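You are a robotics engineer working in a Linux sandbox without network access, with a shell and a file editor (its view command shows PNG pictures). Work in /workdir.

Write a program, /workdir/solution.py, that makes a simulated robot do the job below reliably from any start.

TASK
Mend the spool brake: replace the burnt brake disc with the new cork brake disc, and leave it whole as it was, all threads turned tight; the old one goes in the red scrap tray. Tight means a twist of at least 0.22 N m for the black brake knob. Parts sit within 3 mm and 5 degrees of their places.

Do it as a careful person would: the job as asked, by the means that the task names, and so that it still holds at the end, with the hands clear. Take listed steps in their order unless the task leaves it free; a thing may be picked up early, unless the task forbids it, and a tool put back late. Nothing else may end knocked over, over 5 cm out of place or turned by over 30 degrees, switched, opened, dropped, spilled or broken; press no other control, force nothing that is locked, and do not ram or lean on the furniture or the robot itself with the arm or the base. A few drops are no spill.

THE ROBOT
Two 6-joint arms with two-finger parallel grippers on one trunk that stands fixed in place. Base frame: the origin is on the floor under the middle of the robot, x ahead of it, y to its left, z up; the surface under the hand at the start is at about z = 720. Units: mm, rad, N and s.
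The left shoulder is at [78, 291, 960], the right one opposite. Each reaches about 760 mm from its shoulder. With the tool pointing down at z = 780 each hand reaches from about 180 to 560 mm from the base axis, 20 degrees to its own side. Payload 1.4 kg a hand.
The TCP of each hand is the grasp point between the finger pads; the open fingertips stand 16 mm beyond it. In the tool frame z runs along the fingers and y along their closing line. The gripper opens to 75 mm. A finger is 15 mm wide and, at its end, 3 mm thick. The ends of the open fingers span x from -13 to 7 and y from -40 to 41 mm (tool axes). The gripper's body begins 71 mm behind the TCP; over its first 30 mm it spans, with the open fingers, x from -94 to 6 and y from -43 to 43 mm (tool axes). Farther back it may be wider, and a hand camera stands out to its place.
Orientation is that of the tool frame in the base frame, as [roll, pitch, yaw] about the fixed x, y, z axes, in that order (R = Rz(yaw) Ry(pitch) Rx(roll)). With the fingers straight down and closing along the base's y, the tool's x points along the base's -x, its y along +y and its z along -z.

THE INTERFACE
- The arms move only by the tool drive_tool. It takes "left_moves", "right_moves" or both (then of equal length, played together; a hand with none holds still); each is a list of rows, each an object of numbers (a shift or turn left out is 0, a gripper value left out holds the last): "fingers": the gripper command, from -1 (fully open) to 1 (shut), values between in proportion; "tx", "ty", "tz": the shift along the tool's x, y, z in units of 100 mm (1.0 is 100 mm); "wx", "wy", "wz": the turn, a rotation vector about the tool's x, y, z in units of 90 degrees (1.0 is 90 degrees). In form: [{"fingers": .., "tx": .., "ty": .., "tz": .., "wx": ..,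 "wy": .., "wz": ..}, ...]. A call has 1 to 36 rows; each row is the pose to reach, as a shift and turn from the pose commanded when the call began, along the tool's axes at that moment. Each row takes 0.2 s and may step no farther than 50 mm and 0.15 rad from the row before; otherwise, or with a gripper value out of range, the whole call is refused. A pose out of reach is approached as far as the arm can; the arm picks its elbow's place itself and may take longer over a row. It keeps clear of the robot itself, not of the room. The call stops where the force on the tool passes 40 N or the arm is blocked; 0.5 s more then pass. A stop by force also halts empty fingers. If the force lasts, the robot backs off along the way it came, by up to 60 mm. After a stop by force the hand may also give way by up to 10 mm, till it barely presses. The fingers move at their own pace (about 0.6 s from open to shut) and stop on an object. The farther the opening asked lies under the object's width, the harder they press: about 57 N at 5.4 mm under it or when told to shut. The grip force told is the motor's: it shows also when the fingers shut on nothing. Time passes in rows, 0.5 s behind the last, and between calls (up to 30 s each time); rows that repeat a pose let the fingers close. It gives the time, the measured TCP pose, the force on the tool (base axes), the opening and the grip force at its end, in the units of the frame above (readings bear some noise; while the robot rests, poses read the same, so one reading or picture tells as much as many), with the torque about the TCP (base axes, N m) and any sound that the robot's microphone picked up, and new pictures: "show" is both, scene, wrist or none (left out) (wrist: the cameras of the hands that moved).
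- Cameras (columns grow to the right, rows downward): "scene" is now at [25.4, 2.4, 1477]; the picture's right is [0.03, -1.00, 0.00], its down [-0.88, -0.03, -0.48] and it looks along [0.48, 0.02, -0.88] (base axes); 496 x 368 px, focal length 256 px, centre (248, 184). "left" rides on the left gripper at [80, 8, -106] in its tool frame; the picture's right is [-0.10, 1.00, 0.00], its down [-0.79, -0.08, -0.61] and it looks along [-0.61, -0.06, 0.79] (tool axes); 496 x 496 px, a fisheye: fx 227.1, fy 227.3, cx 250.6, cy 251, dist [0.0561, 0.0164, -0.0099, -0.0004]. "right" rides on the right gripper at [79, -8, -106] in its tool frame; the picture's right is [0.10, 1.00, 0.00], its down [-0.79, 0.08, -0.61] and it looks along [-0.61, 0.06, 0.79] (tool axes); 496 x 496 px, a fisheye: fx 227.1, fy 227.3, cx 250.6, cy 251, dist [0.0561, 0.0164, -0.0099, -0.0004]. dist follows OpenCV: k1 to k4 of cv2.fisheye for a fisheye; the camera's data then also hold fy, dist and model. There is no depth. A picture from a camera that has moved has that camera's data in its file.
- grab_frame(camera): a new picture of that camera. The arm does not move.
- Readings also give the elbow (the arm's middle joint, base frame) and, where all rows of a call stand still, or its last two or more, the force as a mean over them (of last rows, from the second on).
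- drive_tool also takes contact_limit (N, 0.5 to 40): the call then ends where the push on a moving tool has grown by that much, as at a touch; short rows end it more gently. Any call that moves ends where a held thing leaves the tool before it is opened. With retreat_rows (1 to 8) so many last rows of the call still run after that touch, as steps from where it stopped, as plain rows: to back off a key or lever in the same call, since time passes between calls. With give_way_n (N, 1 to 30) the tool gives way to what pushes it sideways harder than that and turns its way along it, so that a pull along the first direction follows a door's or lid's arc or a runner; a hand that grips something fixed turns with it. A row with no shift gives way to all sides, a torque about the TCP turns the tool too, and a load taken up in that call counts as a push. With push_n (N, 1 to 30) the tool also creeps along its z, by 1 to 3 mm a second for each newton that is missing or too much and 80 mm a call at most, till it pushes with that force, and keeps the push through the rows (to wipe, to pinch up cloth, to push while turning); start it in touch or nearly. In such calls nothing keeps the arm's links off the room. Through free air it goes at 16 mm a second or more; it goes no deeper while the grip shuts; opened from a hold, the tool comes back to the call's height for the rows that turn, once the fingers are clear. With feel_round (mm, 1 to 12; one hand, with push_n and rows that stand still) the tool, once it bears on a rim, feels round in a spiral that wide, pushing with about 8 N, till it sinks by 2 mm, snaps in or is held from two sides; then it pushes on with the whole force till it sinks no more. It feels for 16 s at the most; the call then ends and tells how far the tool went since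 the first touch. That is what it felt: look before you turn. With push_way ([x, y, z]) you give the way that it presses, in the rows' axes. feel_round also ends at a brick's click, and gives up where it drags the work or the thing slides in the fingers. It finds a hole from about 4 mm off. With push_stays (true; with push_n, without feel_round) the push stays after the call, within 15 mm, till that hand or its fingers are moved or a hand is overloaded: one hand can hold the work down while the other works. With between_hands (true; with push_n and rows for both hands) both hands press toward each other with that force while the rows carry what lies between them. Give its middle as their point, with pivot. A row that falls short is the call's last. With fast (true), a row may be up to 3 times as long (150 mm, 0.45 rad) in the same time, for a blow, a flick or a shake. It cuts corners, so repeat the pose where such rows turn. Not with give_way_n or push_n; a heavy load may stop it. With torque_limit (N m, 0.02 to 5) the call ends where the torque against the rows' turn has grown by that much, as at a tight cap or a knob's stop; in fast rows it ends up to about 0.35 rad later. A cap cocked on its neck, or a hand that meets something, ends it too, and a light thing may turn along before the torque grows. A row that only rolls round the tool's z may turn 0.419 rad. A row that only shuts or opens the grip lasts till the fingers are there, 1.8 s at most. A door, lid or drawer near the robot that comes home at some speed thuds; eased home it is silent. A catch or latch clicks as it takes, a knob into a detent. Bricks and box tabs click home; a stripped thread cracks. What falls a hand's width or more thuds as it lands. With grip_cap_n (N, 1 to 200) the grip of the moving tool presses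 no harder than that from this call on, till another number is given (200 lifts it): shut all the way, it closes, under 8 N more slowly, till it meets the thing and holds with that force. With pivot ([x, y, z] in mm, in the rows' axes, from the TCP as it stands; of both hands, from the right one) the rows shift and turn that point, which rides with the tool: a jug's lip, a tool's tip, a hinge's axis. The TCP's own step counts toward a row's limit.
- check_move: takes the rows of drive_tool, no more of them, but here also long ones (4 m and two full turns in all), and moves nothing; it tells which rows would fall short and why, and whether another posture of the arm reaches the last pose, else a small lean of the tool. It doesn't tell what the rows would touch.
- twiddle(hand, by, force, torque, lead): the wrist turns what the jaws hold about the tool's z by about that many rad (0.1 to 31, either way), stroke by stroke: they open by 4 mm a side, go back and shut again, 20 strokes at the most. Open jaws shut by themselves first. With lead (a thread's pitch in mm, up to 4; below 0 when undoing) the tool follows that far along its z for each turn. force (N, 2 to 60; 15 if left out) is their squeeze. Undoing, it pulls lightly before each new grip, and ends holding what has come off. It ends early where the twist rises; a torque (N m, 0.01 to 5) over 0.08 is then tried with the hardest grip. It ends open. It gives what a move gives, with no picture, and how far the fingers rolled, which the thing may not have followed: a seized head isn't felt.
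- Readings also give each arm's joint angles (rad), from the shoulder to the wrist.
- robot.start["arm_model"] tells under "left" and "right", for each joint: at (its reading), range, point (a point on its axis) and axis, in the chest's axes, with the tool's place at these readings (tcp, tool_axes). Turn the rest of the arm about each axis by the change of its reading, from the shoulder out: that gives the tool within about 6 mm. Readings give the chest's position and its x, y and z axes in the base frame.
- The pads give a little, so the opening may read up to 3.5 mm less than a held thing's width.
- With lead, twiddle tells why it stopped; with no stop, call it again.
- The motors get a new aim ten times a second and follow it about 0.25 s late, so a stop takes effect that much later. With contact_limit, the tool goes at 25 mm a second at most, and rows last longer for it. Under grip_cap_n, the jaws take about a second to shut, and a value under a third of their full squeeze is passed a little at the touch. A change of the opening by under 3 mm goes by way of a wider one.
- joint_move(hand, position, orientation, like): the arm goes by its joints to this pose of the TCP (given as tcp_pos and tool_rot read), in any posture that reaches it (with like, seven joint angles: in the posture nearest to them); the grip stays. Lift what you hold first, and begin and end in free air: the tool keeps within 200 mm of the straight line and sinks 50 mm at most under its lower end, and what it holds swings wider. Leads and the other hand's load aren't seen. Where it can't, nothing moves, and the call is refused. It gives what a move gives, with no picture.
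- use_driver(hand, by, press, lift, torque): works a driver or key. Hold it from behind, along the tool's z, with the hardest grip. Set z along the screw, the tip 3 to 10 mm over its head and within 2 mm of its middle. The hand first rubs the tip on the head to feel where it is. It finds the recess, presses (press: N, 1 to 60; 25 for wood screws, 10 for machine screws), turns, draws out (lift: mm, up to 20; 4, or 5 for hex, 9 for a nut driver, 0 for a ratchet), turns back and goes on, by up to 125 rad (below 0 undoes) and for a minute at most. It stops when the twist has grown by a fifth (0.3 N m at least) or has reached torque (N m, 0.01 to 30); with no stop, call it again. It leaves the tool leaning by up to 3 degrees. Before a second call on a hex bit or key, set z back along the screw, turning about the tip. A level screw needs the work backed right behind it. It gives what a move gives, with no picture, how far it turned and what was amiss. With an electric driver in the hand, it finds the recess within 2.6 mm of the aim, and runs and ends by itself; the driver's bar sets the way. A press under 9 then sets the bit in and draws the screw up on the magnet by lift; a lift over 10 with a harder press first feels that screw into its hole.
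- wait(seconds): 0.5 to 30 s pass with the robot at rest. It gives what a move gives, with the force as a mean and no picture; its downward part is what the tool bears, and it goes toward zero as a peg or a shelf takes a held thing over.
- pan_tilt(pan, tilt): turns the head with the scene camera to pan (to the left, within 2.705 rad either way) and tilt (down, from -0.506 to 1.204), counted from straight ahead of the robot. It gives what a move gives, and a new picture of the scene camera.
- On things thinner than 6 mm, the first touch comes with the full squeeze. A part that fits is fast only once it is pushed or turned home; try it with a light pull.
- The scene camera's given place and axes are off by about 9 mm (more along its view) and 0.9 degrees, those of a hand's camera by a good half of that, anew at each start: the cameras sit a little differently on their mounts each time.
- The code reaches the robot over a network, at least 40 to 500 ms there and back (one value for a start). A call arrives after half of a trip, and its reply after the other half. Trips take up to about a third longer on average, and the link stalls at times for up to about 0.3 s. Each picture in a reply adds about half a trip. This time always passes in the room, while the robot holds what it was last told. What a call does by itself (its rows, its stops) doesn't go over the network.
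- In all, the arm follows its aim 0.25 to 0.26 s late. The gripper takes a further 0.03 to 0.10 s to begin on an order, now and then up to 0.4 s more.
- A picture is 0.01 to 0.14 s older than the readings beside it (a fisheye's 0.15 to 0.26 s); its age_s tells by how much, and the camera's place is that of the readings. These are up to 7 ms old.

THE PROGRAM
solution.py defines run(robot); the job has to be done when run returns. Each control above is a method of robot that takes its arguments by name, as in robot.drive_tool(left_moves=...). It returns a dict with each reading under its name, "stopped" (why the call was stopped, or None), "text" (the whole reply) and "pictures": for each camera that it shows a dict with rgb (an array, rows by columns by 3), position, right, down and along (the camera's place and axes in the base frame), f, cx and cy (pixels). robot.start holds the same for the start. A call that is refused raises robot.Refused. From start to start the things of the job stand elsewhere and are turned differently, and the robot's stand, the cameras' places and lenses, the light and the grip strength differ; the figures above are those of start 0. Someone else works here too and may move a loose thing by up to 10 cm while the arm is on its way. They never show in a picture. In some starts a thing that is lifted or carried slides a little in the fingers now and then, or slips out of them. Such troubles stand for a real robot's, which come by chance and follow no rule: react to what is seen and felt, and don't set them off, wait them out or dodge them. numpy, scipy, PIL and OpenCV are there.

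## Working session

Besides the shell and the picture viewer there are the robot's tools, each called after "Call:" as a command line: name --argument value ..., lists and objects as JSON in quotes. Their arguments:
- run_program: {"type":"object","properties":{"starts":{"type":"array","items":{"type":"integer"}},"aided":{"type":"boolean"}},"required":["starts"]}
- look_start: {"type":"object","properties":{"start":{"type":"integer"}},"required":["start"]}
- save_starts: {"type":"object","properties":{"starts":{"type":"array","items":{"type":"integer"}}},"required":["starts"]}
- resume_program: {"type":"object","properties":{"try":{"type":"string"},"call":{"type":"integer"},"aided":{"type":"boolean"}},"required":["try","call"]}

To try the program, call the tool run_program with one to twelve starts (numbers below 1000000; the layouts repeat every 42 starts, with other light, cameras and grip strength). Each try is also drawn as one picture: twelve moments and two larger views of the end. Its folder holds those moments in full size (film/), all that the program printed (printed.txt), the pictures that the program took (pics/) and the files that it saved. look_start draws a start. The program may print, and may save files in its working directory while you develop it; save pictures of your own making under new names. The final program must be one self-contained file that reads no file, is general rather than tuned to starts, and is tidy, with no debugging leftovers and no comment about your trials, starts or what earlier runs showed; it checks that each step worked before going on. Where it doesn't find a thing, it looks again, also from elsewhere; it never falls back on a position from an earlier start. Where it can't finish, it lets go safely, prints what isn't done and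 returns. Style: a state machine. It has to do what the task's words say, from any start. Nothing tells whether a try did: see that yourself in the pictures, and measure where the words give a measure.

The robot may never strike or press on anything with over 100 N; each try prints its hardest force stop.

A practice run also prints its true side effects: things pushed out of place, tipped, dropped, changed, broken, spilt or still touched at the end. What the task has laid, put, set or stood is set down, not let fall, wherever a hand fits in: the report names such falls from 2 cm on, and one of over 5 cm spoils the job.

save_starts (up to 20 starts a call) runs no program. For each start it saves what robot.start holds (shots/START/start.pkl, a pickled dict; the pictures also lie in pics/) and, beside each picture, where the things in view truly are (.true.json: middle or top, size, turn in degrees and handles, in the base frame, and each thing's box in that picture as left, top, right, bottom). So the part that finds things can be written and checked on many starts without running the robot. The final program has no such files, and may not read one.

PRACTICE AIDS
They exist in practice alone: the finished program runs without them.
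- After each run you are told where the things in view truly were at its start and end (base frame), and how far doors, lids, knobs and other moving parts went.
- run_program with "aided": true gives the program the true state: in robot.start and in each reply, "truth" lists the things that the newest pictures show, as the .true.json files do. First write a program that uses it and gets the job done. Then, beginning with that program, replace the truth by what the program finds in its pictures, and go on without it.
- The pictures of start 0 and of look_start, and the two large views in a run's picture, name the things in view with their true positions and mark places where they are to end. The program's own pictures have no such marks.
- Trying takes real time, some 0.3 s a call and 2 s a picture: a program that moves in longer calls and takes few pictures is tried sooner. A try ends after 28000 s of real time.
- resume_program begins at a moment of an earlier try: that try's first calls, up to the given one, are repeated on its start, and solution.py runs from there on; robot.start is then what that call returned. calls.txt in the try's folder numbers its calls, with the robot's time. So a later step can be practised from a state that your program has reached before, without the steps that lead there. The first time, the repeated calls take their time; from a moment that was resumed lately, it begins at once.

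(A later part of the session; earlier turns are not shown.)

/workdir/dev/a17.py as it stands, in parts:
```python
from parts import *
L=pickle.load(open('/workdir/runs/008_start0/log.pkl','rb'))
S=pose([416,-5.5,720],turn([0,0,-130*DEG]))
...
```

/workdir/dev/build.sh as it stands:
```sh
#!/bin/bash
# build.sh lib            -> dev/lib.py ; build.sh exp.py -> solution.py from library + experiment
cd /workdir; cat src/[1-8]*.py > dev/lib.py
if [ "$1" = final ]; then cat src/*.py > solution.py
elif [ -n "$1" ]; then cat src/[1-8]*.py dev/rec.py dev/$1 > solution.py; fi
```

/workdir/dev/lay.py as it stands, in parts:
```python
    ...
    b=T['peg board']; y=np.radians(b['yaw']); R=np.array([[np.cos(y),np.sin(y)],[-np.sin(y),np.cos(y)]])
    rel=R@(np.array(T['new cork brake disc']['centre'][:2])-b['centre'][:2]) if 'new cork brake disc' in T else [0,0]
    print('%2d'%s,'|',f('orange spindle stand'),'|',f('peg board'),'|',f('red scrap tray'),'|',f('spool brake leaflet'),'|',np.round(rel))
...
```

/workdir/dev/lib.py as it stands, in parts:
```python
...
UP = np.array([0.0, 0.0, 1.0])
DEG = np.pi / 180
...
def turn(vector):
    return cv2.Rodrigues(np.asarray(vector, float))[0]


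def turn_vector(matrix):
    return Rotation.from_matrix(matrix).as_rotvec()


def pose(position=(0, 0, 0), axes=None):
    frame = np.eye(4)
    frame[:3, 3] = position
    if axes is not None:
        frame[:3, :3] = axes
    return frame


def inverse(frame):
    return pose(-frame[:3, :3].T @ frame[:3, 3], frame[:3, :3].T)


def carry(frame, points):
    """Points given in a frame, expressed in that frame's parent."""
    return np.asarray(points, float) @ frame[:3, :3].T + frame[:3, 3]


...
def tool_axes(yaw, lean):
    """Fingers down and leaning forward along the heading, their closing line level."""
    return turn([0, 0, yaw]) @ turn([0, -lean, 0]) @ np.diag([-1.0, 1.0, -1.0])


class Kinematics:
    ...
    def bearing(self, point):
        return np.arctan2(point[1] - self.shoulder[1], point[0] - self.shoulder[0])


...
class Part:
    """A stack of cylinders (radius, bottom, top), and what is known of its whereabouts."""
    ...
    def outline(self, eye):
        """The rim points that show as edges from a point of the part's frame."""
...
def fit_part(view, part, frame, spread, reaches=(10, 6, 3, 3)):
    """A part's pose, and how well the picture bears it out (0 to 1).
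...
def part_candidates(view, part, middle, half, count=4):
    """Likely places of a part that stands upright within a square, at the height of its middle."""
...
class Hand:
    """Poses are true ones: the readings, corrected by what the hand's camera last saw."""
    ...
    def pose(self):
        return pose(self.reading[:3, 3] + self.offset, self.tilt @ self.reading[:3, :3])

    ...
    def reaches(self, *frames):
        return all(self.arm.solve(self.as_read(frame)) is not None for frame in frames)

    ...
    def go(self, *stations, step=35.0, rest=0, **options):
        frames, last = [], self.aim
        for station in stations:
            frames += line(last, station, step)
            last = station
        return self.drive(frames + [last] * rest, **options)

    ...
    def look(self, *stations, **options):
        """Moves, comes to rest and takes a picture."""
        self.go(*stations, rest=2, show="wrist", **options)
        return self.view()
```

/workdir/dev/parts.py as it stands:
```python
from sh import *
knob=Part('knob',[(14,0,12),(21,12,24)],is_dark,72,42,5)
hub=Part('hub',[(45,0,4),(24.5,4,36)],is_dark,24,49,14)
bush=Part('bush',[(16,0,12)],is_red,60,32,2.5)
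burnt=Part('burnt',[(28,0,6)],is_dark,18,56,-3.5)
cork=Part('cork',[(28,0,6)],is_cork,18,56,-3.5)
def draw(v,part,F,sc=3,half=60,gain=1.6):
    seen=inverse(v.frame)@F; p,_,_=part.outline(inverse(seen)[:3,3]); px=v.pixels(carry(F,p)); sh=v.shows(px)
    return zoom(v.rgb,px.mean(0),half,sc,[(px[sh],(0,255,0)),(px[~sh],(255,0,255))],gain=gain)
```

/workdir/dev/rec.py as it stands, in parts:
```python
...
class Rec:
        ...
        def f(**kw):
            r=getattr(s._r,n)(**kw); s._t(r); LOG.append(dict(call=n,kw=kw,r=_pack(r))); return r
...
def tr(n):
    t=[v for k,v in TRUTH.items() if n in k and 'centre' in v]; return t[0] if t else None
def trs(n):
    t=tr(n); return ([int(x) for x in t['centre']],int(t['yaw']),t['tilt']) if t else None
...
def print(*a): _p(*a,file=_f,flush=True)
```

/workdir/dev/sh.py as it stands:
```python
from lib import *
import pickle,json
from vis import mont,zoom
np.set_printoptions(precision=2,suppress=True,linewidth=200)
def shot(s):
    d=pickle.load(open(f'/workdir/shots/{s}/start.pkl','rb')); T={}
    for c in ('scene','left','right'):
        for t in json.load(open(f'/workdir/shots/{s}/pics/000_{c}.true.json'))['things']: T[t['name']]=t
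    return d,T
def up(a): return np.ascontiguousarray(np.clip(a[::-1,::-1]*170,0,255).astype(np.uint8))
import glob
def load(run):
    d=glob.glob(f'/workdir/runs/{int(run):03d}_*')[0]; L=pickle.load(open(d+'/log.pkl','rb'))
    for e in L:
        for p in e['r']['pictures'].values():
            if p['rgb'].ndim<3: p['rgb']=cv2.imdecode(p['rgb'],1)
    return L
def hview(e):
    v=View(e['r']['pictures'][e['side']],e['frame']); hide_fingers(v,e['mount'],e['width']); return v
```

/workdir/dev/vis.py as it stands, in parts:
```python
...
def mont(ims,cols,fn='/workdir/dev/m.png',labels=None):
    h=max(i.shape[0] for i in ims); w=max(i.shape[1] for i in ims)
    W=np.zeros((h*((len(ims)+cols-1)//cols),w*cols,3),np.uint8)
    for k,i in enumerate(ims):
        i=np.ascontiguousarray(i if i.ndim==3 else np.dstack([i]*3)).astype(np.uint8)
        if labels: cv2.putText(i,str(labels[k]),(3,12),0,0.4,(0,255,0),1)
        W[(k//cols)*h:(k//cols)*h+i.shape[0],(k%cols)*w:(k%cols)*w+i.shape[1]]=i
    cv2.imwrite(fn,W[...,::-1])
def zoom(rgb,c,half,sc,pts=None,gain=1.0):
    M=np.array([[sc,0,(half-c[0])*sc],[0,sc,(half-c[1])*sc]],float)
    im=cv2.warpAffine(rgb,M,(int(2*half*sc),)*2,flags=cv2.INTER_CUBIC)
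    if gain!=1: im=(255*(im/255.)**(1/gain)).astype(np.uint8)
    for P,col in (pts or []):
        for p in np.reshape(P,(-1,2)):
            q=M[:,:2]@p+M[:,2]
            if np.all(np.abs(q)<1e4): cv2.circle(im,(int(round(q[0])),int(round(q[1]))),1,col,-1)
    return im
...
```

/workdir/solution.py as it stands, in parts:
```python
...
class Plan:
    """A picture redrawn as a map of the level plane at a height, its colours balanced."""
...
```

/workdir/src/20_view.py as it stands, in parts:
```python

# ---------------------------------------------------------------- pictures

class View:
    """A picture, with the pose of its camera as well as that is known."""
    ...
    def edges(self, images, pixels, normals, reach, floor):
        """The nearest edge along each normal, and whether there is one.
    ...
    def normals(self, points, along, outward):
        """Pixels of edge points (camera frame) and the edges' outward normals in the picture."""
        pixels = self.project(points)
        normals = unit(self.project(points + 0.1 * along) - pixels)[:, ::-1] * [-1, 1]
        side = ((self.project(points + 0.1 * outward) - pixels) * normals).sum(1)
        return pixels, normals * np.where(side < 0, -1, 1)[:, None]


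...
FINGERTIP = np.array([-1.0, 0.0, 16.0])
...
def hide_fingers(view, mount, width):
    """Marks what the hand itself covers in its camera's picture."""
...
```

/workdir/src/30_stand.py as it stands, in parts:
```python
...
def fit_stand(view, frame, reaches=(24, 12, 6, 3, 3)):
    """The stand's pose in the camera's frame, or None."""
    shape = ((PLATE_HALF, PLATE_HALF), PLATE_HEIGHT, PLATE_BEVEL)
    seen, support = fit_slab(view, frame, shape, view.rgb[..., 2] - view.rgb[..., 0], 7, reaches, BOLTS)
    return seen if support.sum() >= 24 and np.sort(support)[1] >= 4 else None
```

View /workdir/dev/m.png

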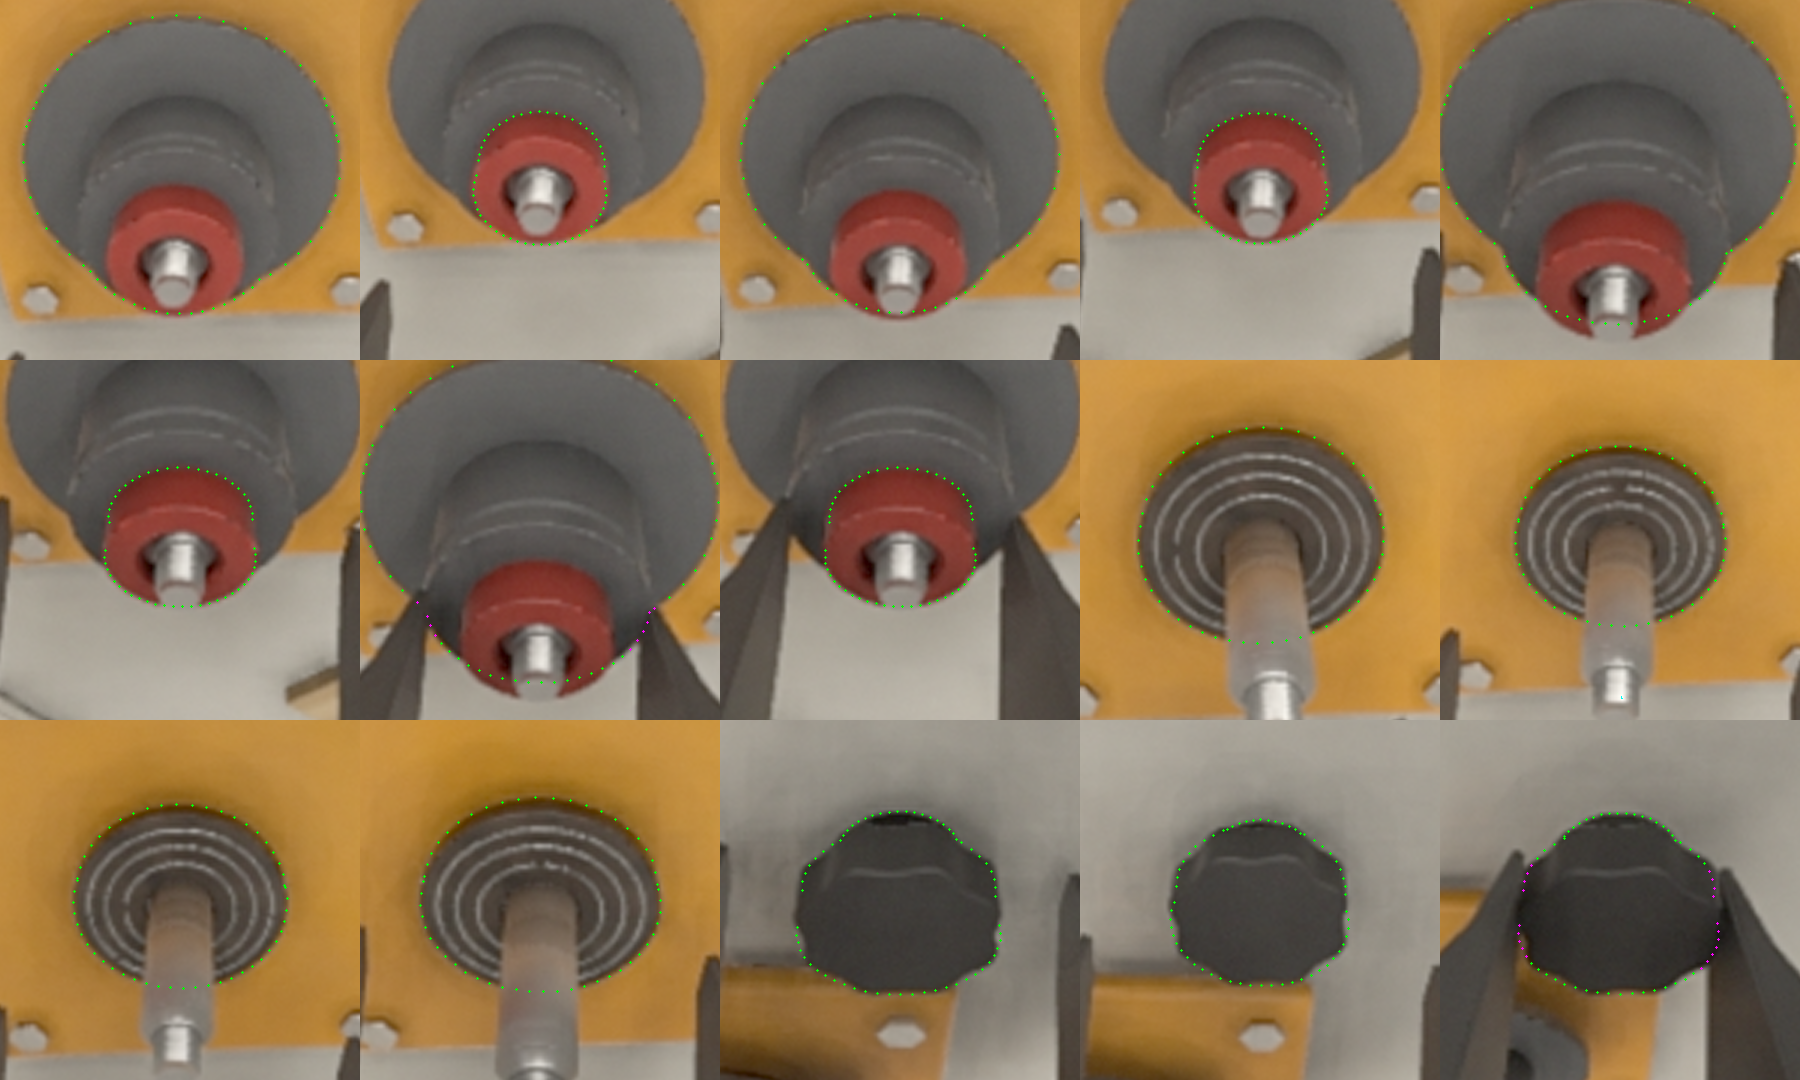

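```bash
cd /workdir/dev; sed -i 's/if gain!=1: im=(255\*(im\/255.)/if gain!=1: im=(255*(np.clip(im,0,255)\/255.)/' vis.py; cat > a18.py <<'E'
from parts import *
L=pickle.load(open('/workdir/runs/008_start0/log.pkl','rb'))
S=pose([416,-5.5,720],turn([0,0,-130*DEG]))
V=[]
for i in (5,6,7,8,10):
    v=hview(L[i]); s=fit_stand(v,S); v.frame=S@inverse(s); V.append(v)
for cyl in ([(45,0,4),(24.5,4,36)],[(45,0,6),(25,6,36)],[(45,0,8),(25,6,36)],[(45,2,6),(25,6,36)],[(45,3,6),(24,6,36)],[(45.5,0,4),(25,4,36)],[(45,0,6),(24,6,36)],[(45,4,8),(24,8,36)]):
    p=Part('hub',cyl,is_dark,24,49,14); F0=pose([416,-5.5,744],turn([0,0,.7])); r=[]
    for v in V:
        F,q=fit_part(v,p,F0,[6,6,6,.05,.05,1e-3]); D=inverse(F0)@F
        seen=inverse(v.frame)@F; pts,al,ou=p.outline(inverse(seen)[:3,3]); ax=seen[:3,:3].T
        px,n=v.normals(carry(seen,pts),al@ax,ou@ax); sp,g=v.edges([v.bright],px,n,3,3); res=((px-sp)*n).sum(1)[g]
        r.append(np.r_[D[:3,3],turn_vector(D[:3,:3])[:2]/DEG,q,np.median(np.abs(res))])
    print(cyl,np.mean(r,0),np.std(r,0)[:3])
# cork in the start pictures
ims=[];lab=[]
for s in range(42):
    d,T=shot(s); p=d['pictures']['left']; v=View(p)
    R=pose(d['left_tcp_pos'],Rotation.from_euler('xyz',d['left_tool_rot']).as_matrix()); hide_fingers(v,inverse(R)@v.frame,75)
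    if 'new cork brake disc' not in T: print(s,'none'); continue
    c=np.array(T['new cork brake disc']['centre'])-3*UP
    C=part_candidates(v,cork,c,150); fits=[fit_part(v,cork,pose(x),[6,6,6,.02,.02,1e-3]) for x in C]
    print(s,[(np.round((F[:3,3]-c)).astype(int).tolist(),round(q,2)) for F,q in fits])
    ims.append(draw(v,cork,max(fits,key=lambda f:f[1])[0] if fits else pose(c),sc=2,half=45,gain=1)); lab.append(s)
mont(ims,9,labels=lab)
E
python3 a18.py
```

```text
[(45, 0, 4), (24.5, 4, 36)] [-1.53 -0.4   2.47  0.16 -0.11  0.92  0.13] [0.13 0.15 0.31]
[(45, 0, 6), (25, 6, 36)] [-1.45 -0.39  1.08  0.05  1.54  0.91  0.17] [0.14 0.14 0.23]
[(45, 0, 8), (25, 6, 36)] [-1.67 -0.41  0.3  -0.11  3.6   0.9   0.36] [0.16 0.15 0.23]
[(45, 2, 6), (25, 6, 36)] [-1.9  -0.43  1.32  0.11  0.68  0.91  0.27] [0.15 0.15 0.38]
[(45, 3, 6), (24, 6, 36)] [-2.41 -0.46  2.26  0.15  1.25  0.87  0.49] [0.35 0.15 0.96]
[(45.5, 0, 4), (25, 4, 36)] [-0.36 -0.31  0.76  0.17 -0.12  0.92  0.13] [0.09 0.14 0.15]
[(45, 0, 6), (24, 6, 36)] [-1.93 -0.43  2.13  0.03  2.57  0.91  0.37] [0.22 0.14 0.52]
[(45, 4, 8), (24, 8, 36)] [-2.58 -1.01  1.4  -1.45  0.4   0.75  0.35] [1.2  0.95 2.75]
0 [([12, -10, -9], np.float64(1.0)), ([13, -110, 13], np.float64(0.52)), ([14, -87, 17], np.float64(0.44)), ([-75, 5, -30], np.float64(0.6))]
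1 [([-15, -100, 8], np.float64(0.65)), ([-83, 23, -20], np.float64(0.69)), ([0, -69, -3], np.float64(0.52)), ([3, -1, 0], np.float64(0.85))]
2 [([1, -9, -2], np.float64(1.0)), ([-1, -113, -15], np.float64(0.6)), ([-84, 6, -27], np.float64(0.67)), ([4, -86, 8], np.float64(0.35))]
3 [([-20, -98, -6], np.float64(0.62)), ([-91, 16, -5], np.float64(0.69)), ([-9, -68, -14], np.float64(0.52)), ([-86, -2, -25], np.float64(0.58))]
4 [([-7, -24, -3], np.float64(1.0)), ([-18, -131, -8], np.float64(0.48)), ([-90, -6, -17], np.float64(0.52)), ([-6, -98, -1], np.float64(0.52))]
5 [([5, -7, 0], np.float64(1.0)), ([-8, -109, 17], np.float64(0.54)), ([-86, 8, -9], np.float64(0.54)), ([5, -83, 8], np.float64(0.39))]
6 [([18, -18, 1], np.float64(1.0)), ([-71, -9, -15], np.float64(0.65)), ([16, -19, 4], np.float64(1.0)), ([-68, -125, -6], np.float64(0.58))]
7 [([-4, -16, -5], np.float64(1.0)), ([0, -121, -19], np.float64(0.52)), ([2, -84, -6], np.float64(0.35)), ([-89, -10, -15], np.float64(0.56))]
8 [([-9, -2, 1], np.float64(1.0)), ([-20, -109, 2], np.float64(0.67)), ([-103, 14, -9], np.float64(0.71)), ([-9, -69, -9], np.float64(0.48))]
9 [([12, -11, -5], np.float64(1.0)), ([-8, -115, -17], np.float64(0.56)), ([-65, 9, -3], np.float64(0.67)), ([-5, -83, -3], np.float64(0.44))]
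10 [([2, -12, -3], np.float64(1.0)), ([22, -114, -13], np.float64(0.58)), ([-83, -9, -16], np.float64(0.58)), ([11, -78, -8], np.float64(0.44))]
11 [([-23, 12, 8], np.float64(1.0)), ([-24, -89, 10], np.float64(0.44)), ([-111, 27, -10], np.float64(0.48)), ([-16, -54, -21], np.float64(0.44))]
12 [([-7, -12, -8], np.float64(1.0)), ([70, -73, -5], np.float64(0.67)), ([-30, -25, 14], np.float64(0.6)), ([-17, -100, 22], np.float64(0.42))]
13 [([-12, -12, -9], np.float64(1.0)), ([-30, -116, -20], np.float64(0.5)), ([-26, -86, 15], np.float64(0.42)), ([-97, 11, -10], np.float64(0.67))]
14 [([-4, -6, 1], np.float64(1.0)), ([6, -112, -25], np.float64(0.46)), ([-10, -79, 5], np.float64(0.46)), ([-4, -22, -7], np.float64(0.69))]
15 [([11, 10, -10], np.float64(1.0)), ([88, -51, 6], np.float64(0.52)), ([-12, -76, -6], np.float64(0.42)), ([-23, -11, 0], np.float64(0.54))]
16 [([8, -23, -10], np.float64(1.0)), ([5, -125, -10], np.float64(0.54)), ([1, -90, -8], np.float64(0.42)), ([-75, -12, -16], np.float64(0.58))]
17 [([-24, -119, 8], np.float64(0.6)), ([-12, -90, 0], np.float64(0.4)), ([-104, -11, -5], np.float64(0.62)), ([-97, -129, -7], np.float64(0.5))]
18 [([0, -3, -7], np.float64(1.0)), ([5, -100, 4], np.float64(0.48)), ([-86, 2, -8], np.float64(0.48)), ([5, -74, 4], np.float64(0.44))]
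19 [([-2, 0, 3], np.float64(1.0)), ([1, -107, -17], np.float64(0.4)), ([-85, 14, -8], np.float64(0.54)), ([-1, -72, -6], np.float64(0.33))]
20 [([13, 18, 7], np.float64(1.0)), ([23, -86, -17], np.float64(0.48)), ([-72, 28, -2], np.float64(0.54)), ([-5, -62, 20], np.float64(0.48))]
21 [([1, 6, -7], np.float64(1.0)), ([-27, -101, 14], np.float64(0.56)), ([-91, 19, 15], np.float64(0.73)), ([-12, -83, 17], np.float64(0.51))]
22 [([-22, 14, -14], np.float64(1.0)), ([-35, -87, 0], np.float64(0.58)), ([-112, 30, -20], np.float64(0.52)), ([-37, -59, 14], np.float64(0.48))]
23 [([-14, 13, -6], np.float64(1.0)), ([-7, -93, -24], np.float64(0.48)), ([-20, -62, -4], np.float64(0.44)), ([-105, 22, -16], np.float64(0.6))]
24 [([11, 1, 0], np.float64(1.0)), ([16, -101, -12], np.float64(0.54)), ([-76, 8, -21], np.float64(0.56)), ([13, -66, -12], np.float64(0.5))]
25 [([18, -2, -1], np.float64(1.0)), ([-67, 18, -12], np.float64(0.6)), ([-2, -104, 13], np.float64(0.42)), ([8, -70, -5], np.float64(0.42))]
26 [([-9, 10, -10], np.float64(1.0)), ([-21, -93, 10], np.float64(0.5)), ([-95, 20, -7], np.float64(0.5)), ([-5, -58, -11], np.float64(0.44))]
27 [([-81, -11, -10], np.float64(0.71)), ([-1, -121, 8], np.float64(0.56)), ([10, -95, 10], np.float64(0.35)), ([10, -23, -3], np.float64(1.0))]
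28 [([-14, -91, 7], np.float64(0.6)), ([-84, 30, -11], np.float64(0.67)), ([4, 11, 1], np.float64(1.0)), ([-68, 19, 8], np.float64(0.62))]
29 [([7, -15, -1], np.float64(1.0)), ([2, -116, 13], np.float64(0.67)), ([-79, -4, -18], np.float64(0.54)), ([11, -86, -8], np.float64(0.46))]
30 [([3, 2, -7], np.float64(1.0)), ([-85, 17, -20], np.float64(0.56)), ([-10, -102, 11], np.float64(0.62)), ([118, -103, -2], np.float64(0.65))]
31 [([10, 11, -6], np.float64(1.0)), ([-2, -93, -28], np.float64(0.4)), ([-75, 34, -8], np.float64(0.58)), ([0, -54, -17], np.float64(0.48))]
32 [([7, 4, -14], np.float64(1.0)), ([-12, -101, 8], np.float64(0.48)), ([3, -76, 7], np.float64(0.44)), ([-72, 18, -9], np.float64(0.65))]
33 [([1, 0, 0], np.float64(1.0)), ([72, -65, 7], np.float64(0.54)), ([-19, 0, -19], np.float64(0.58)), ([-10, -36, 19], np.float64(0.54))]
34 [([2, -9, -9], np.float64(1.0)), ([-19, -112, -6], np.float64(0.48)), ([-94, 8, -9], np.float64(0.58)), ([-15, -83, 2], np.float64(0.4))]
35 [([19, -13, -4], np.float64(1.0)), ([16, -116, -8], np.float64(0.48)), ([-63, 0, -21], np.float64(0.52)), ([2, -88, 14], np.float64(0.5))]
36 [([-4, -6, -9], np.float64(1.0)), ([-9, -109, 1], np.float64(0.58)), ([-90, 3, -17], np.float64(0.56)), ([-4, -81, 2], np.float64(0.42))]
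37 [([0, -120, 2], np.float64(0.56)), ([-88, -14, -11], np.float64(0.69)), ([20, -98, -1], np.float64(0.6)), ([-78, -37, -23], np.float64(0.54))]
38 [([8, -2, -5], np.float64(1.0)), ([13, -100, -4], np.float64(0.44)), ([-75, 7, -24], np.float64(0.56)), ([-2, -76, 19], np.float64(0.52))]
39 [([-25, -98, -14], np.float64(0.67)), ([-105, 18, 7], np.float64(0.58)), ([-31, -64, -11], np.float64(0.44)), ([-97, 4, -22], np.float64(0.81))]
40 [([-10, -94, 2], np.float64(0.67)), ([-8, 5, -5], np.float64(1.0)), ([-96, 13, -22], np.float64(0.67)), ([-81, 7, 2], np.float64(0.62))]
41 [([-1, -5, -2], np.float64(1.0)), ([-11, -112, -5], np.float64(0.52)), ([-83, 18, -13], np.float64(0.54)), ([-86, -2, -21], np.float64(0.54))]
```

View /workdir/dev/m.png

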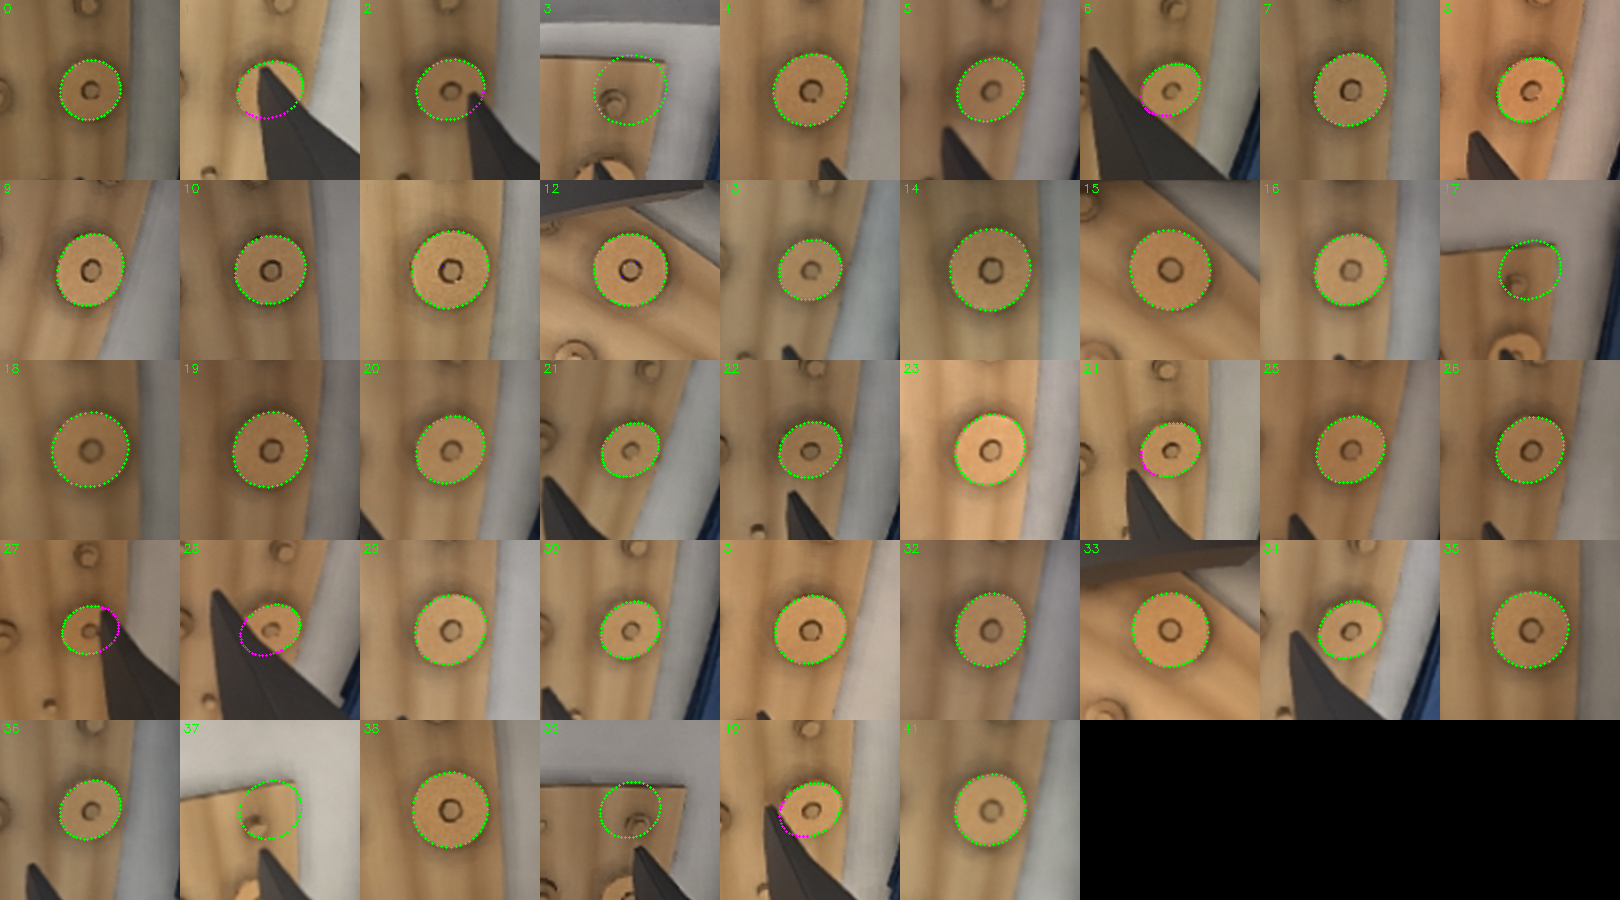

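```bash
cd /workdir; cat > dev/e6.py <<'E'
def main(robot):
    H={s:Hand(robot,s) for s in ('left','right')}
    def rest(h):
        p=np.array([250,500 if h.side=='left' else -500,1000.]); return pose(p,tool_axes(h.arm.bearing(p),0.2))
    for h in H.values(): h.look(rest(h))
    robot.pan_tilt(pan=0.0,tilt=1.08)
    def hover(h,c,z,lean):
        A=tool_axes(h.arm.bearing(c),lean*DEG); return pose(np.r_[c[:2],z]-A@FINGERTIP,A)
    def visit(h,name,zs):
        t=tr(name)
        if t is None: print('no',name); return
        c=np.array(t['centre'],float)
        for lean in (12,20,28,35):
            if h.reaches(hover(h,c,zs[-1],lean)): break
        else: print('far',name); return
        if c[0]<290: print('near',name); zs=[900]
        h.go(hover(h,c,920,lean))
        for z in zs: h.look(hover(h,c,z,lean)); print(h.side,name,z,lean,trs(name),h.reply['stopped'])
        h.go(hover(h,c,920,lean))
    print(trs('cork'),trs('scrap tray'),trs('spindle'),trs('peg board'))
    visit(H['left'],'cork',[850,785]); H['left'].go(rest(H['left']))
    visit(H['right'],'scrap tray',[800]); visit(H['right'],'spindle',[850])
    print(trs('cork'),trs('scrap tray'),trs('spindle'),trs('peg board'))
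E
dev/build.sh e6.py
```

```text
(no output)
```

Call:
run_program --starts '[57,75,51,44,64,45,59,50,56,77]' --aided true

```text
start 57: the program ran to its end; ended at 13 s after 7 calls; force stops 0; side effects: none; picture: runs/012_start57/film.png
truly, at the start (base frame, mm): orange spindle stand middle [452.0, 207.0, 761.0], turned -44.0 degrees; new cork brake disc middle [214.0, 393.0, 745.0], turned -42.0 degrees; grey spool hub middle [452.0, 207.0, 762.0], turned -44.0 degrees; red spring bush middle [452.0, 207.0, 786.0], turned -44.0 degrees; black brake knob middle [452.0, 207.0, 804.0], turned -44.0 degrees; brake scrap top [603.0, 75.0, 724.0], turned -62.0 degrees; peg board middle [262.0, 383.0, 735.0], turned -42.0 degrees; folded blue t-shirt middle [77.0, 597.0, 749.0], turned -44.0 degrees; folded blue t-shirt middle [78.0, 604.0, 729.0], turned -46.0 degrees; red scrap tray middle [603.0, 75.0, 735.0], turned -62.0 degrees; spool brake leaflet middle [687.0, 394.0, 853.0], turned -43.0 degrees
truly, at the end (base frame, mm): orange spindle stand middle [452.0, 207.0, 761.0], turned -44.0 degrees; new cork brake disc middle [214.0, 393.0, 745.0], turned -42.0 degrees; grey spool hub middle [452.0, 207.0, 762.0], turned -44.0 degrees; red spring bush middle [452.0, 207.0, 786.0], turned -44.0 degrees; black brake knob middle [452.0, 207.0, 804.0], turned -44.0 degrees; brake scrap top [603.0, 75.0, 724.0], turned -62.0 degrees; peg board middle [262.0, 383.0, 735.0], turned -42.0 degrees; folded blue t-shirt middle [77.0, 597.0, 749.0], turned -44.0 degrees; folded blue t-shirt middle [78.0, 604.0, 729.0], turned -46.0 degrees; yellow tray middle [343.0, 767.0, 735.0], turned -135.0 degrees

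start 75: the program ran to its end; ended at 29 s after 13 calls; force stops 0; side effects: none; picture: runs/012_start75/film.png
truly, at the start (base frame, mm): orange spindle stand middle [403.0, 167.0, 761.0], turned 2.0 degrees; new cork brake disc middle [198.0, 384.0, 745.0], turned -45.0 degrees; grey spool hub middle [403.0, 167.0, 762.0], turned 2.0 degrees; red spring bush middle [403.0, 167.0, 786.0], turned 2.0 degrees; black brake knob middle [403.0, 167.0, 804.0], turned 2.0 degrees; brake scrap top [560.0, 27.0, 724.0], turned -43.0 degrees; peg board middle [246.0, 372.0, 735.0], turned -45.0 degrees; spool brake leaflet middle [583.0, 418.0, 853.0], turned -46.0 degrees; red scrap tray middle [560.0, 27.0, 735.0], turned -43.0 degrees; folded blue t-shirt middle [42.0, 562.0, 749.0], turned -44.0 degrees; folded blue t-shirt middle [42.0, 569.0, 729.0], turned -46.0 degrees
truly, at the end (base frame, mm): orange spindle stand middle [403.0, 167.0, 761.0], turned 2.0 degrees; new cork brake disc middle [198.0, 384.0, 745.0], turned -45.0 degrees; grey spool hub middle [403.0, 167.0, 762.0], turned 2.0 degrees; red spring bush middle [403.0, 167.0, 786.0], turned 2.0 degrees; black brake knob middle [403.0, 167.0, 804.0], turned 2.0 degrees; brake scrap top [560.0, 27.0, 724.0], turned -43.0 degrees; red scrap tray middle [560.0, 27.0, 735.0], turned -43.0 degrees; peg board middle [246.0, 372.0, 735.0], turned -45.0 degrees; spool brake leaflet middle [583.0, 418.0, 853.0], turned -46.0 degrees; folded blue t-shirt middle [42.0, 562.0, 749.0], turned -44.0 degrees; folded blue t-shirt middle [42.0, 569.0, 729.0], turned -46.0 degrees; yellow tray middle [308.0, 732.0, 735.0], turned -135.0 degrees

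start 51: the program ran to its end; ended at 27 s after 13 calls; force stops 0; side effects: none; picture: runs/012_start51/film.png
truly, at the start (base frame, mm): orange spindle stand middle [246.0, -76.0, 761.0], turned -65.0 degrees; new cork brake disc middle [272.0, 203.0, 745.0], turned -101.0 degrees; grey spool hub middle [246.0, -76.0, 762.0], turned -65.0 degrees; red spring bush middle [246.0, -76.0, 786.0], turned -65.0 degrees; black brake knob middle [246.0, -76.0, 804.0], turned -65.0 degrees; brake scrap top [248.0, -291.0, 724.0], turned -87.0 degrees; red scrap tray middle [248.0, -291.0, 735.0], turned -87.0 degrees; peg board middle [288.0, 156.0, 735.0], turned -101.0 degrees; blue work t-shirt middle [332.0, -492.0, 768.0]; grey laundry tray middle [310.0, -500.0, 750.0], turned 180.0 degrees; spool brake leaflet middle [641.0, -12.0, 853.0], turned -92.0 degrees; red towel middle [599.0, -532.0, 735.0]
truly, at the end (base frame, mm): orange spindle stand middle [246.0, -76.0, 761.0], turned -65.0 degrees; new cork brake disc middle [272.0, 203.0, 745.0], turned -101.0 degrees; grey spool hub middle [246.0, -76.0, 762.0], turned -65.0 degrees; red spring bush middle [246.0, -76.0, 786.0], turned -65.0 degrees; black brake knob middle [246.0, -76.0, 804.0], turned -65.0 degrees; brake scrap top [248.0, -291.0, 724.0], turned -87.0 degrees; folded blue t-shirt middle [327.0, 468.0, 749.0], turned -89.0 degrees; folded blue t-shirt middle [332.0, 472.0, 729.0], turned -91.0 degrees; red scrap tray middle [248.0, -291.0, 735.0], turned -87.0 degrees; peg board middle [288.0, 156.0, 735.0], turned -101.0 degrees; spool brake leaflet middle [641.0, -12.0, 853.0], turned -92.0 degrees; blue work t-shirt middle [332.0, -492.0, 768.0]

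start 44: the program ran to its end; ended at 37 s after 14 calls; force stops 0; side effects: none; picture: runs/012_start44/film.png
truly, at the start (base frame, mm): orange spindle stand middle [418.0, -90.0, 761.0], turned -85.0 degrees; new cork brake disc middle [434.0, 151.0, 745.0], turned -91.0 degrees; grey spool hub middle [418.0, -90.0, 762.0], turned -85.0 degrees; red spring bush middle [418.0, -90.0, 786.0], turned -85.0 degrees; black brake knob middle [418.0, -90.0, 804.0], turned -85.0 degrees; brake scrap top [473.0, -280.0, 724.0], turned -58.0 degrees; red scrap tray middle [473.0, -280.0, 735.0], turned -58.0 degrees; peg board middle [458.0, 107.0, 735.0], turned -91.0 degrees; blue work t-shirt middle [482.0, -542.0, 768.0]; grey laundry tray middle [460.0, -550.0, 750.0], turned 180.0 degrees
truly, at the end (base frame, mm): orange spindle stand middle [418.0, -90.0, 761.0], turned -85.0 degrees; new cork brake disc middle [434.0, 151.0, 745.0], turned -91.0 degrees; grey spool hub middle [418.0, -90.0, 762.0], turned -85.0 degrees; red spring bush middle [418.0, -90.0, 786.0], turned -85.0 degrees; black brake knob middle [418.0, -90.0, 804.0], turned -85.0 degrees; brake scrap top [473.0, -280.0, 724.0], turned -58.0 degrees; red scrap tray middle [473.0, -280.0, 735.0], turned -58.0 degrees; peg board middle [458.0, 107.0, 735.0], turned -91.0 degrees; folded blue t-shirt middle [477.0, 418.0, 749.0], turned -89.0 degrees; folded blue t-shirt middle [482.0, 422.0, 729.0], turned -91.0 degrees; spool brake leaflet middle [745.0, -14.0, 853.0], turned -87.0 degrees

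start 64: the program ran to its end; ended at 31 s after 14 calls; force stops 0; side effects: none; picture: runs/012_start64/film.png
truly, at the start (base frame, mm): orange spindle stand middle [457.0, -32.0, 761.0], turned -128.0 degrees; new cork brake disc middle [424.0, 224.0, 745.0], turned -89.0 degrees; grey spool hub middle [457.0, -32.0, 762.0], turned -128.0 degrees; red spring bush middle [457.0, -32.0, 786.0], turned -128.0 degrees; black brake knob middle [457.0, -32.0, 804.0], turned -128.0 degrees; brake scrap top [444.0, -251.0, 724.0], turned -91.0 degrees; red scrap tray middle [444.0, -251.0, 735.0], turned -91.0 degrees; peg board middle [449.0, 182.0, 735.0], turned -89.0 degrees; blue work t-shirt middle [482.0, -492.0, 768.0]; grey laundry tray middle [460.0, -500.0, 750.0], turned 180.0 degrees; spool brake leaflet middle [733.0, 3.0, 853.0], turned -99.0 degrees
truly, at the end (base frame, mm): orange spindle stand middle [457.0, -32.0, 761.0], turned -128.0 degrees; new cork brake disc middle [424.0, 224.0, 745.0], turned -89.0 degrees; grey spool hub middle [457.0, -32.0, 762.0], turned -128.0 degrees; red spring bush middle [457.0, -32.0, 786.0], turned -128.0 degrees; black brake knob middle [457.0, -32.0, 804.0], turned -128.0 degrees; brake scrap top [444.0, -251.0, 724.0], turned -91.0 degrees; red scrap tray middle [444.0, -251.0, 735.0], turned -91.0 degrees; spool brake leaflet middle [733.0, 3.0, 853.0], turned -99.0 degrees; peg board middle [449.0, 182.0, 735.0], turned -89.0 degrees; folded blue t-shirt middle [477.0, 468.0, 749.0], turned -89.0 degrees; folded blue t-shirt middle [482.0, 472.0, 729.0], turned -91.0 degrees

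start 45: the program ran to its end; ended at 35 s after 14 calls; force stops 0; side effects: none; picture: runs/012_start45/film.png
truly, at the start (base frame, mm): orange spindle stand middle [480.0, -98.0, 761.0], turned -52.0 degrees; new cork brake disc middle [452.0, 181.0, 745.0], turned -93.0 degrees; grey spool hub middle [480.0, -98.0, 762.0], turned -52.0 degrees; red spring bush middle [480.0, -98.0, 786.0], turned -52.0 degrees; black brake knob middle [480.0, -98.0, 804.0], turned -52.0 degrees; brake scrap top [467.0, -321.0, 724.0], turned -79.0 degrees; red scrap tray middle [467.0, -321.0, 735.0], turned -79.0 degrees; peg board middle [475.0, 137.0, 735.0], turned -93.0 degrees; blue work t-shirt middle [532.0, -542.0, 768.0]
truly, at the end (base frame, mm): orange spindle stand middle [480.0, -98.0, 761.0], turned -52.0 degrees; new cork brake disc middle [452.0, 181.0, 745.0], turned -93.0 degrees; grey spool hub middle [480.0, -98.0, 762.0], turned -52.0 degrees; red spring bush middle [480.0, -98.0, 786.0], turned -52.0 degrees; black brake knob middle [480.0, -98.0, 804.0], turned -52.0 degrees; brake scrap top [467.0, -321.0, 724.0], turned -79.0 degrees; red scrap tray middle [467.0, -321.0, 735.0], turned -79.0 degrees; peg board middle [475.0, 137.0, 735.0], turned -93.0 degrees; spool brake leaflet middle [792.0, -31.0, 853.0], turned -103.0 degrees; folded blue t-shirt middle [527.0, 417.0, 749.0], turned -89.0 degrees; folded blue t-shirt middle [532.0, 422.0, 729.0], turned -91.0 degrees

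start 59: the program ran to its end; ended at 30 s after 14 calls; force stops 0; side effects: none; picture: runs/012_start59/film.png
truly, at the start (base frame, mm): orange spindle stand middle [500.0, -134.0, 761.0], turned -112.0 degrees; new cork brake disc middle [450.0, 178.0, 745.0], turned -90.0 degrees; grey spool hub middle [500.0, -134.0, 762.0], turned -112.0 degrees; red spring bush middle [500.0, -134.0, 786.0], turned -112.0 degrees; black brake knob middle [500.0, -134.0, 804.0], turned -112.0 degrees; brake scrap top [404.0, -339.0, 724.0], turned -95.0 degrees; red scrap tray middle [404.0, -339.0, 735.0], turned -95.0 degrees; peg board middle [475.0, 135.0, 735.0], turned -90.0 degrees; blue work t-shirt middle [482.0, -542.0, 768.0]; folded blue t-shirt middle [477.0, 418.0, 749.0], turned -89.0 degrees; grey laundry tray middle [460.0, -550.0, 750.0], turned 180.0 degrees; spool brake leaflet middle [737.0, -179.0, 853.0], turned -87.0 degrees; folded blue t-shirt middle [482.0, 422.0, 729.0], turned -91.0 degrees
truly, at the end (base frame, mm): orange spindle stand middle [500.0, -134.0, 761.0], turned -112.0 degrees; new cork brake disc middle [450.0, 178.0, 745.0], turned -90.0 degrees; grey spool hub middle [500.0, -134.0, 762.0], turned -112.0 degrees; red spring bush middle [500.0, -134.0, 786.0], turned -112.0 degrees; black brake knob middle [500.0, -134.0, 804.0], turned -112.0 degrees; brake scrap top [404.0, -339.0, 724.0], turned -95.0 degrees; spool brake leaflet middle [737.0, -179.0, 853.0], turned -87.0 degrees; red scrap tray middle [404.0, -339.0, 735.0], turned -95.0 degrees; peg board middle [475.0, 135.0, 735.0], turned -90.0 degrees; folded blue t-shirt middle [477.0, 418.0, 749.0], turned -89.0 degrees; folded blue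 t-shirt middle [482.0, 422.0, 729.0], turned -91.0 degrees; blue work t-shirt middle [482.0, -542.0, 768.0]

start 50: the program ran to its end; ended at 30 s after 14 calls; force stops 0; side effects: none; picture: runs/012_start50/film.png
truly, at the start (base frame, mm): orange spindle stand middle [522.0, 24.0, 761.0], turned -73.0 degrees; new cork brake disc middle [400.0, 268.0, 745.0], turned -92.0 degrees; grey spool hub middle [522.0, 24.0, 762.0], turned -73.0 degrees; red spring bush middle [522.0, 24.0, 786.0], turned -73.0 degrees; black brake knob middle [522.0, 24.0, 804.0], turned -73.0 degrees; brake scrap top [398.0, -220.0, 724.0], turned -108.0 degrees; red scrap tray middle [398.0, -220.0, 735.0], turned -108.0 degrees; peg board middle [424.0, 224.0, 735.0], turned -92.0 degrees; blue work t-shirt middle [482.0, -442.0, 768.0]; grey laundry tray middle [460.0, -450.0, 750.0], turned 180.0 degrees
truly, at the end (base frame, mm): orange spindle stand middle [522.0, 24.0, 761.0], turned -73.0 degrees; new cork brake disc middle [400.0, 268.0, 745.0], turned -92.0 degrees; grey spool hub middle [522.0, 24.0, 762.0], turned -73.0 degrees; red spring bush middle [522.0, 24.0, 786.0], turned -73.0 degrees; black brake knob middle [522.0, 24.0, 804.0], turned -73.0 degrees; brake scrap top [398.0, -220.0, 724.0], turned -108.0 degrees; spool brake leaflet middle [782.0, 23.0, 853.0], turned -104.0 degrees; peg board middle [424.0, 224.0, 735.0], turned -92.0 degrees; red scrap tray middle [398.0, -220.0, 735.0], turned -108.0 degrees; folded blue t-shirt middle [477.0, 518.0, 749.0], turned -89.0 degrees; folded blue t-shirt middle [482.0, 522.0, 729.0], turned -91.0 degrees

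start 56: the program ran to its end; ended at 27 s after 13 calls; force stops 0; side effects: none; picture: runs/012_start56/film.png
truly, at the start (base frame, mm): orange spindle stand middle [365.0, -142.0, 761.0], turned -95.0 degrees; new cork brake disc middle [247.0, 111.0, 745.0], turned -89.0 degrees; grey spool hub middle [365.0, -142.0, 762.0], turned -95.0 degrees; red spring bush middle [365.0, -142.0, 786.0], turned -95.0 degrees; black brake knob middle [365.0, -142.0, 804.0], turned -95.0 degrees; brake scrap top [251.0, -333.0, 724.0], turned -97.0 degrees; peg board middle [273.0, 69.0, 735.0], turned -89.0 degrees; red scrap tray middle [251.0, -333.0, 735.0], turned -97.0 degrees; spool brake leaflet middle [623.0, -122.0, 853.0], turned -98.0 degrees; blue work t-shirt middle [332.0, -592.0, 768.0]; grey laundry tray middle [310.0, -600.0, 750.0], turned 180.0 degrees; folded blue t-shirt middle [327.0, 368.0, 749.0], turned -89.0 degrees; folded blue t-shirt middle [332.0, 372.0, 729.0], turned -91.0 degrees
truly, at the end (base frame, mm): orange spindle stand middle [365.0, -142.0, 761.0], turned -95.0 degrees; new cork brake disc middle [247.0, 111.0, 745.0], turned -89.0 degrees; grey spool hub middle [365.0, -142.0, 762.0], turned -95.0 degrees; red spring bush middle [365.0, -142.0, 786.0], turned -95.0 degrees; black brake knob middle [365.0, -142.0, 804.0], turned -95.0 degrees; brake scrap top [251.0, -333.0, 724.0], turned -97.0 degrees; spool brake leaflet middle [623.0, -122.0, 853.0], turned -98.0 degrees; folded blue t-shirt middle [327.0, 368.0, 749.0], turned -89.0 degrees; red scrap tray middle [251.0, -333.0, 735.0], turned -97.0 degrees; folded blue t-shirt middle [332.0, 372.0, 729.0], turned -91.0 degrees; peg board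 middle [273.0, 69.0, 735.0], turned -89.0 degrees

start 77: the program ran to its end; ended at 30 s after 14 calls; force stops 0; side effects: none; picture: runs/012_start77/film.png
truly, at the start (base frame, mm): orange spindle stand middle [408.0, 31.0, 761.0], turned -75.0 degrees; new cork brake disc middle [351.0, 270.0, 745.0], turned -89.0 degrees; grey spool hub middle [408.0, 31.0, 762.0], turned -75.0 degrees; red spring bush middle [408.0, 31.0, 786.0], turned -75.0 degrees; black brake knob middle [408.0, 31.0, 804.0], turned -75.0 degrees; brake scrap top [295.0, -154.0, 724.0], turned -77.0 degrees; red scrap tray middle [295.0, -154.0, 735.0], turned -77.0 degrees; peg board middle [377.0, 227.0, 735.0], turned -89.0 degrees; spool brake leaflet middle [666.0, -68.0, 853.0], turned -78.0 degrees; blue work t-shirt middle [382.0, -442.0, 768.0]; folded blue t-shirt middle [377.0, 518.0, 749.0], turned -89.0 degrees; grey laundry tray middle [360.0, -450.0, 750.0], turned 180.0 degrees; folded blue t-shirt middle [382.0, 522.0, 729.0], turned -91.0 degrees
truly, at the end (base frame, mm): orange spindle stand middle [408.0, 31.0, 761.0], turned -75.0 degrees; new cork brake disc middle [351.0, 270.0, 745.0], turned -89.0 degrees; grey spool hub middle [408.0, 31.0, 762.0], turned -75.0 degrees; red spring bush middle [408.0, 31.0, 786.0], turned -75.0 degrees; black brake knob middle [408.0, 31.0, 804.0], turned -75.0 degrees; brake scrap top [295.0, -154.0, 724.0], turned -77.0 degrees; folded blue t-shirt middle [377.0, 518.0, 749.0], turned -89.0 degrees; folded blue t-shirt middle [382.0, 522.0, 729.0], turned -91.0 degrees; red scrap tray middle [295.0, -154.0, 735.0], turned -77.0 degrees; spool brake leaflet middle [666.0, -68.0, 853.0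], turned -78.0 degrees; peg board middle [377.0, 227.0, 735.0], turned -89.0 degrees
```

```bash
cd /workdir; ls -la --time-style=full-iso runs/012*/out.txt runs/012*/solution.py | awk '{print $7,$9}'; cd dev; sed -i "s|d=glob.glob(f'/workdir/runs/{int(run):03d}_\*')\[0\]|d=glob.glob(f'/workdir/runs/{int(run):03d}_start{start}')[0]|; s|def load(run):|def load(run,start='*'):|" sh.py; cat > a19.py <<'E'
from sh import *
ims=[];lab=[]
for r,s in [(10,12)]+[(12,s) for s in (57, 75, 51, 44, 64, 45, 59, 50, 56, 77)]:
    L=load(r,s); e=[e for e in L if e['call']=='pan_tilt'][0]; v=View(e['r']['pictures']['scene']); P=Plan(v,(450,0),550,720,2.5)
    ims.append(up(P.rgb)[60:-70]); lab.append(s)
mont(ims,4,labels=lab)
E
python3 a19.py
```

```text
17:08:22.774521069 runs/012_start44/out.txt
17:07:45.841099186 runs/012_start44/solution.py
17:08:21.874521038 runs/012_start45/out.txt
17:07:44.915370134 runs/012_start45/solution.py
17:07:32.678519342 runs/012_start50/out.txt
17:06:45.706403513 runs/012_start50/solution.py
17:07:28.326519192 runs/012_start51/out.txt
17:06:47.321140965 runs/012_start51/solution.py
17:07:57.238520188 runs/012_start56/out.txt
17:07:18.180135752 runs/012_start56/solution.py
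17:07:42.190519670 runs/012_start57/out.txt
17:07:17.658530022 runs/012_start57/solution.py
17:07:32.446519334 runs/012_start59/out.txt
17:06:46.858119017 runs/012_start59/solution.py
17:07:57.002520180 runs/012_start64/out.txt
17:07:14.491238384 runs/012_start64/solution.py
17:07:29.318519226 runs/012_start75/out.txt
17:06:48.259805927 runs/012_start75/solution.py
17:08:01.710520343 runs/012_start77/out.txt
17:07:16.110502693 runs/012_start77/solution.py
```

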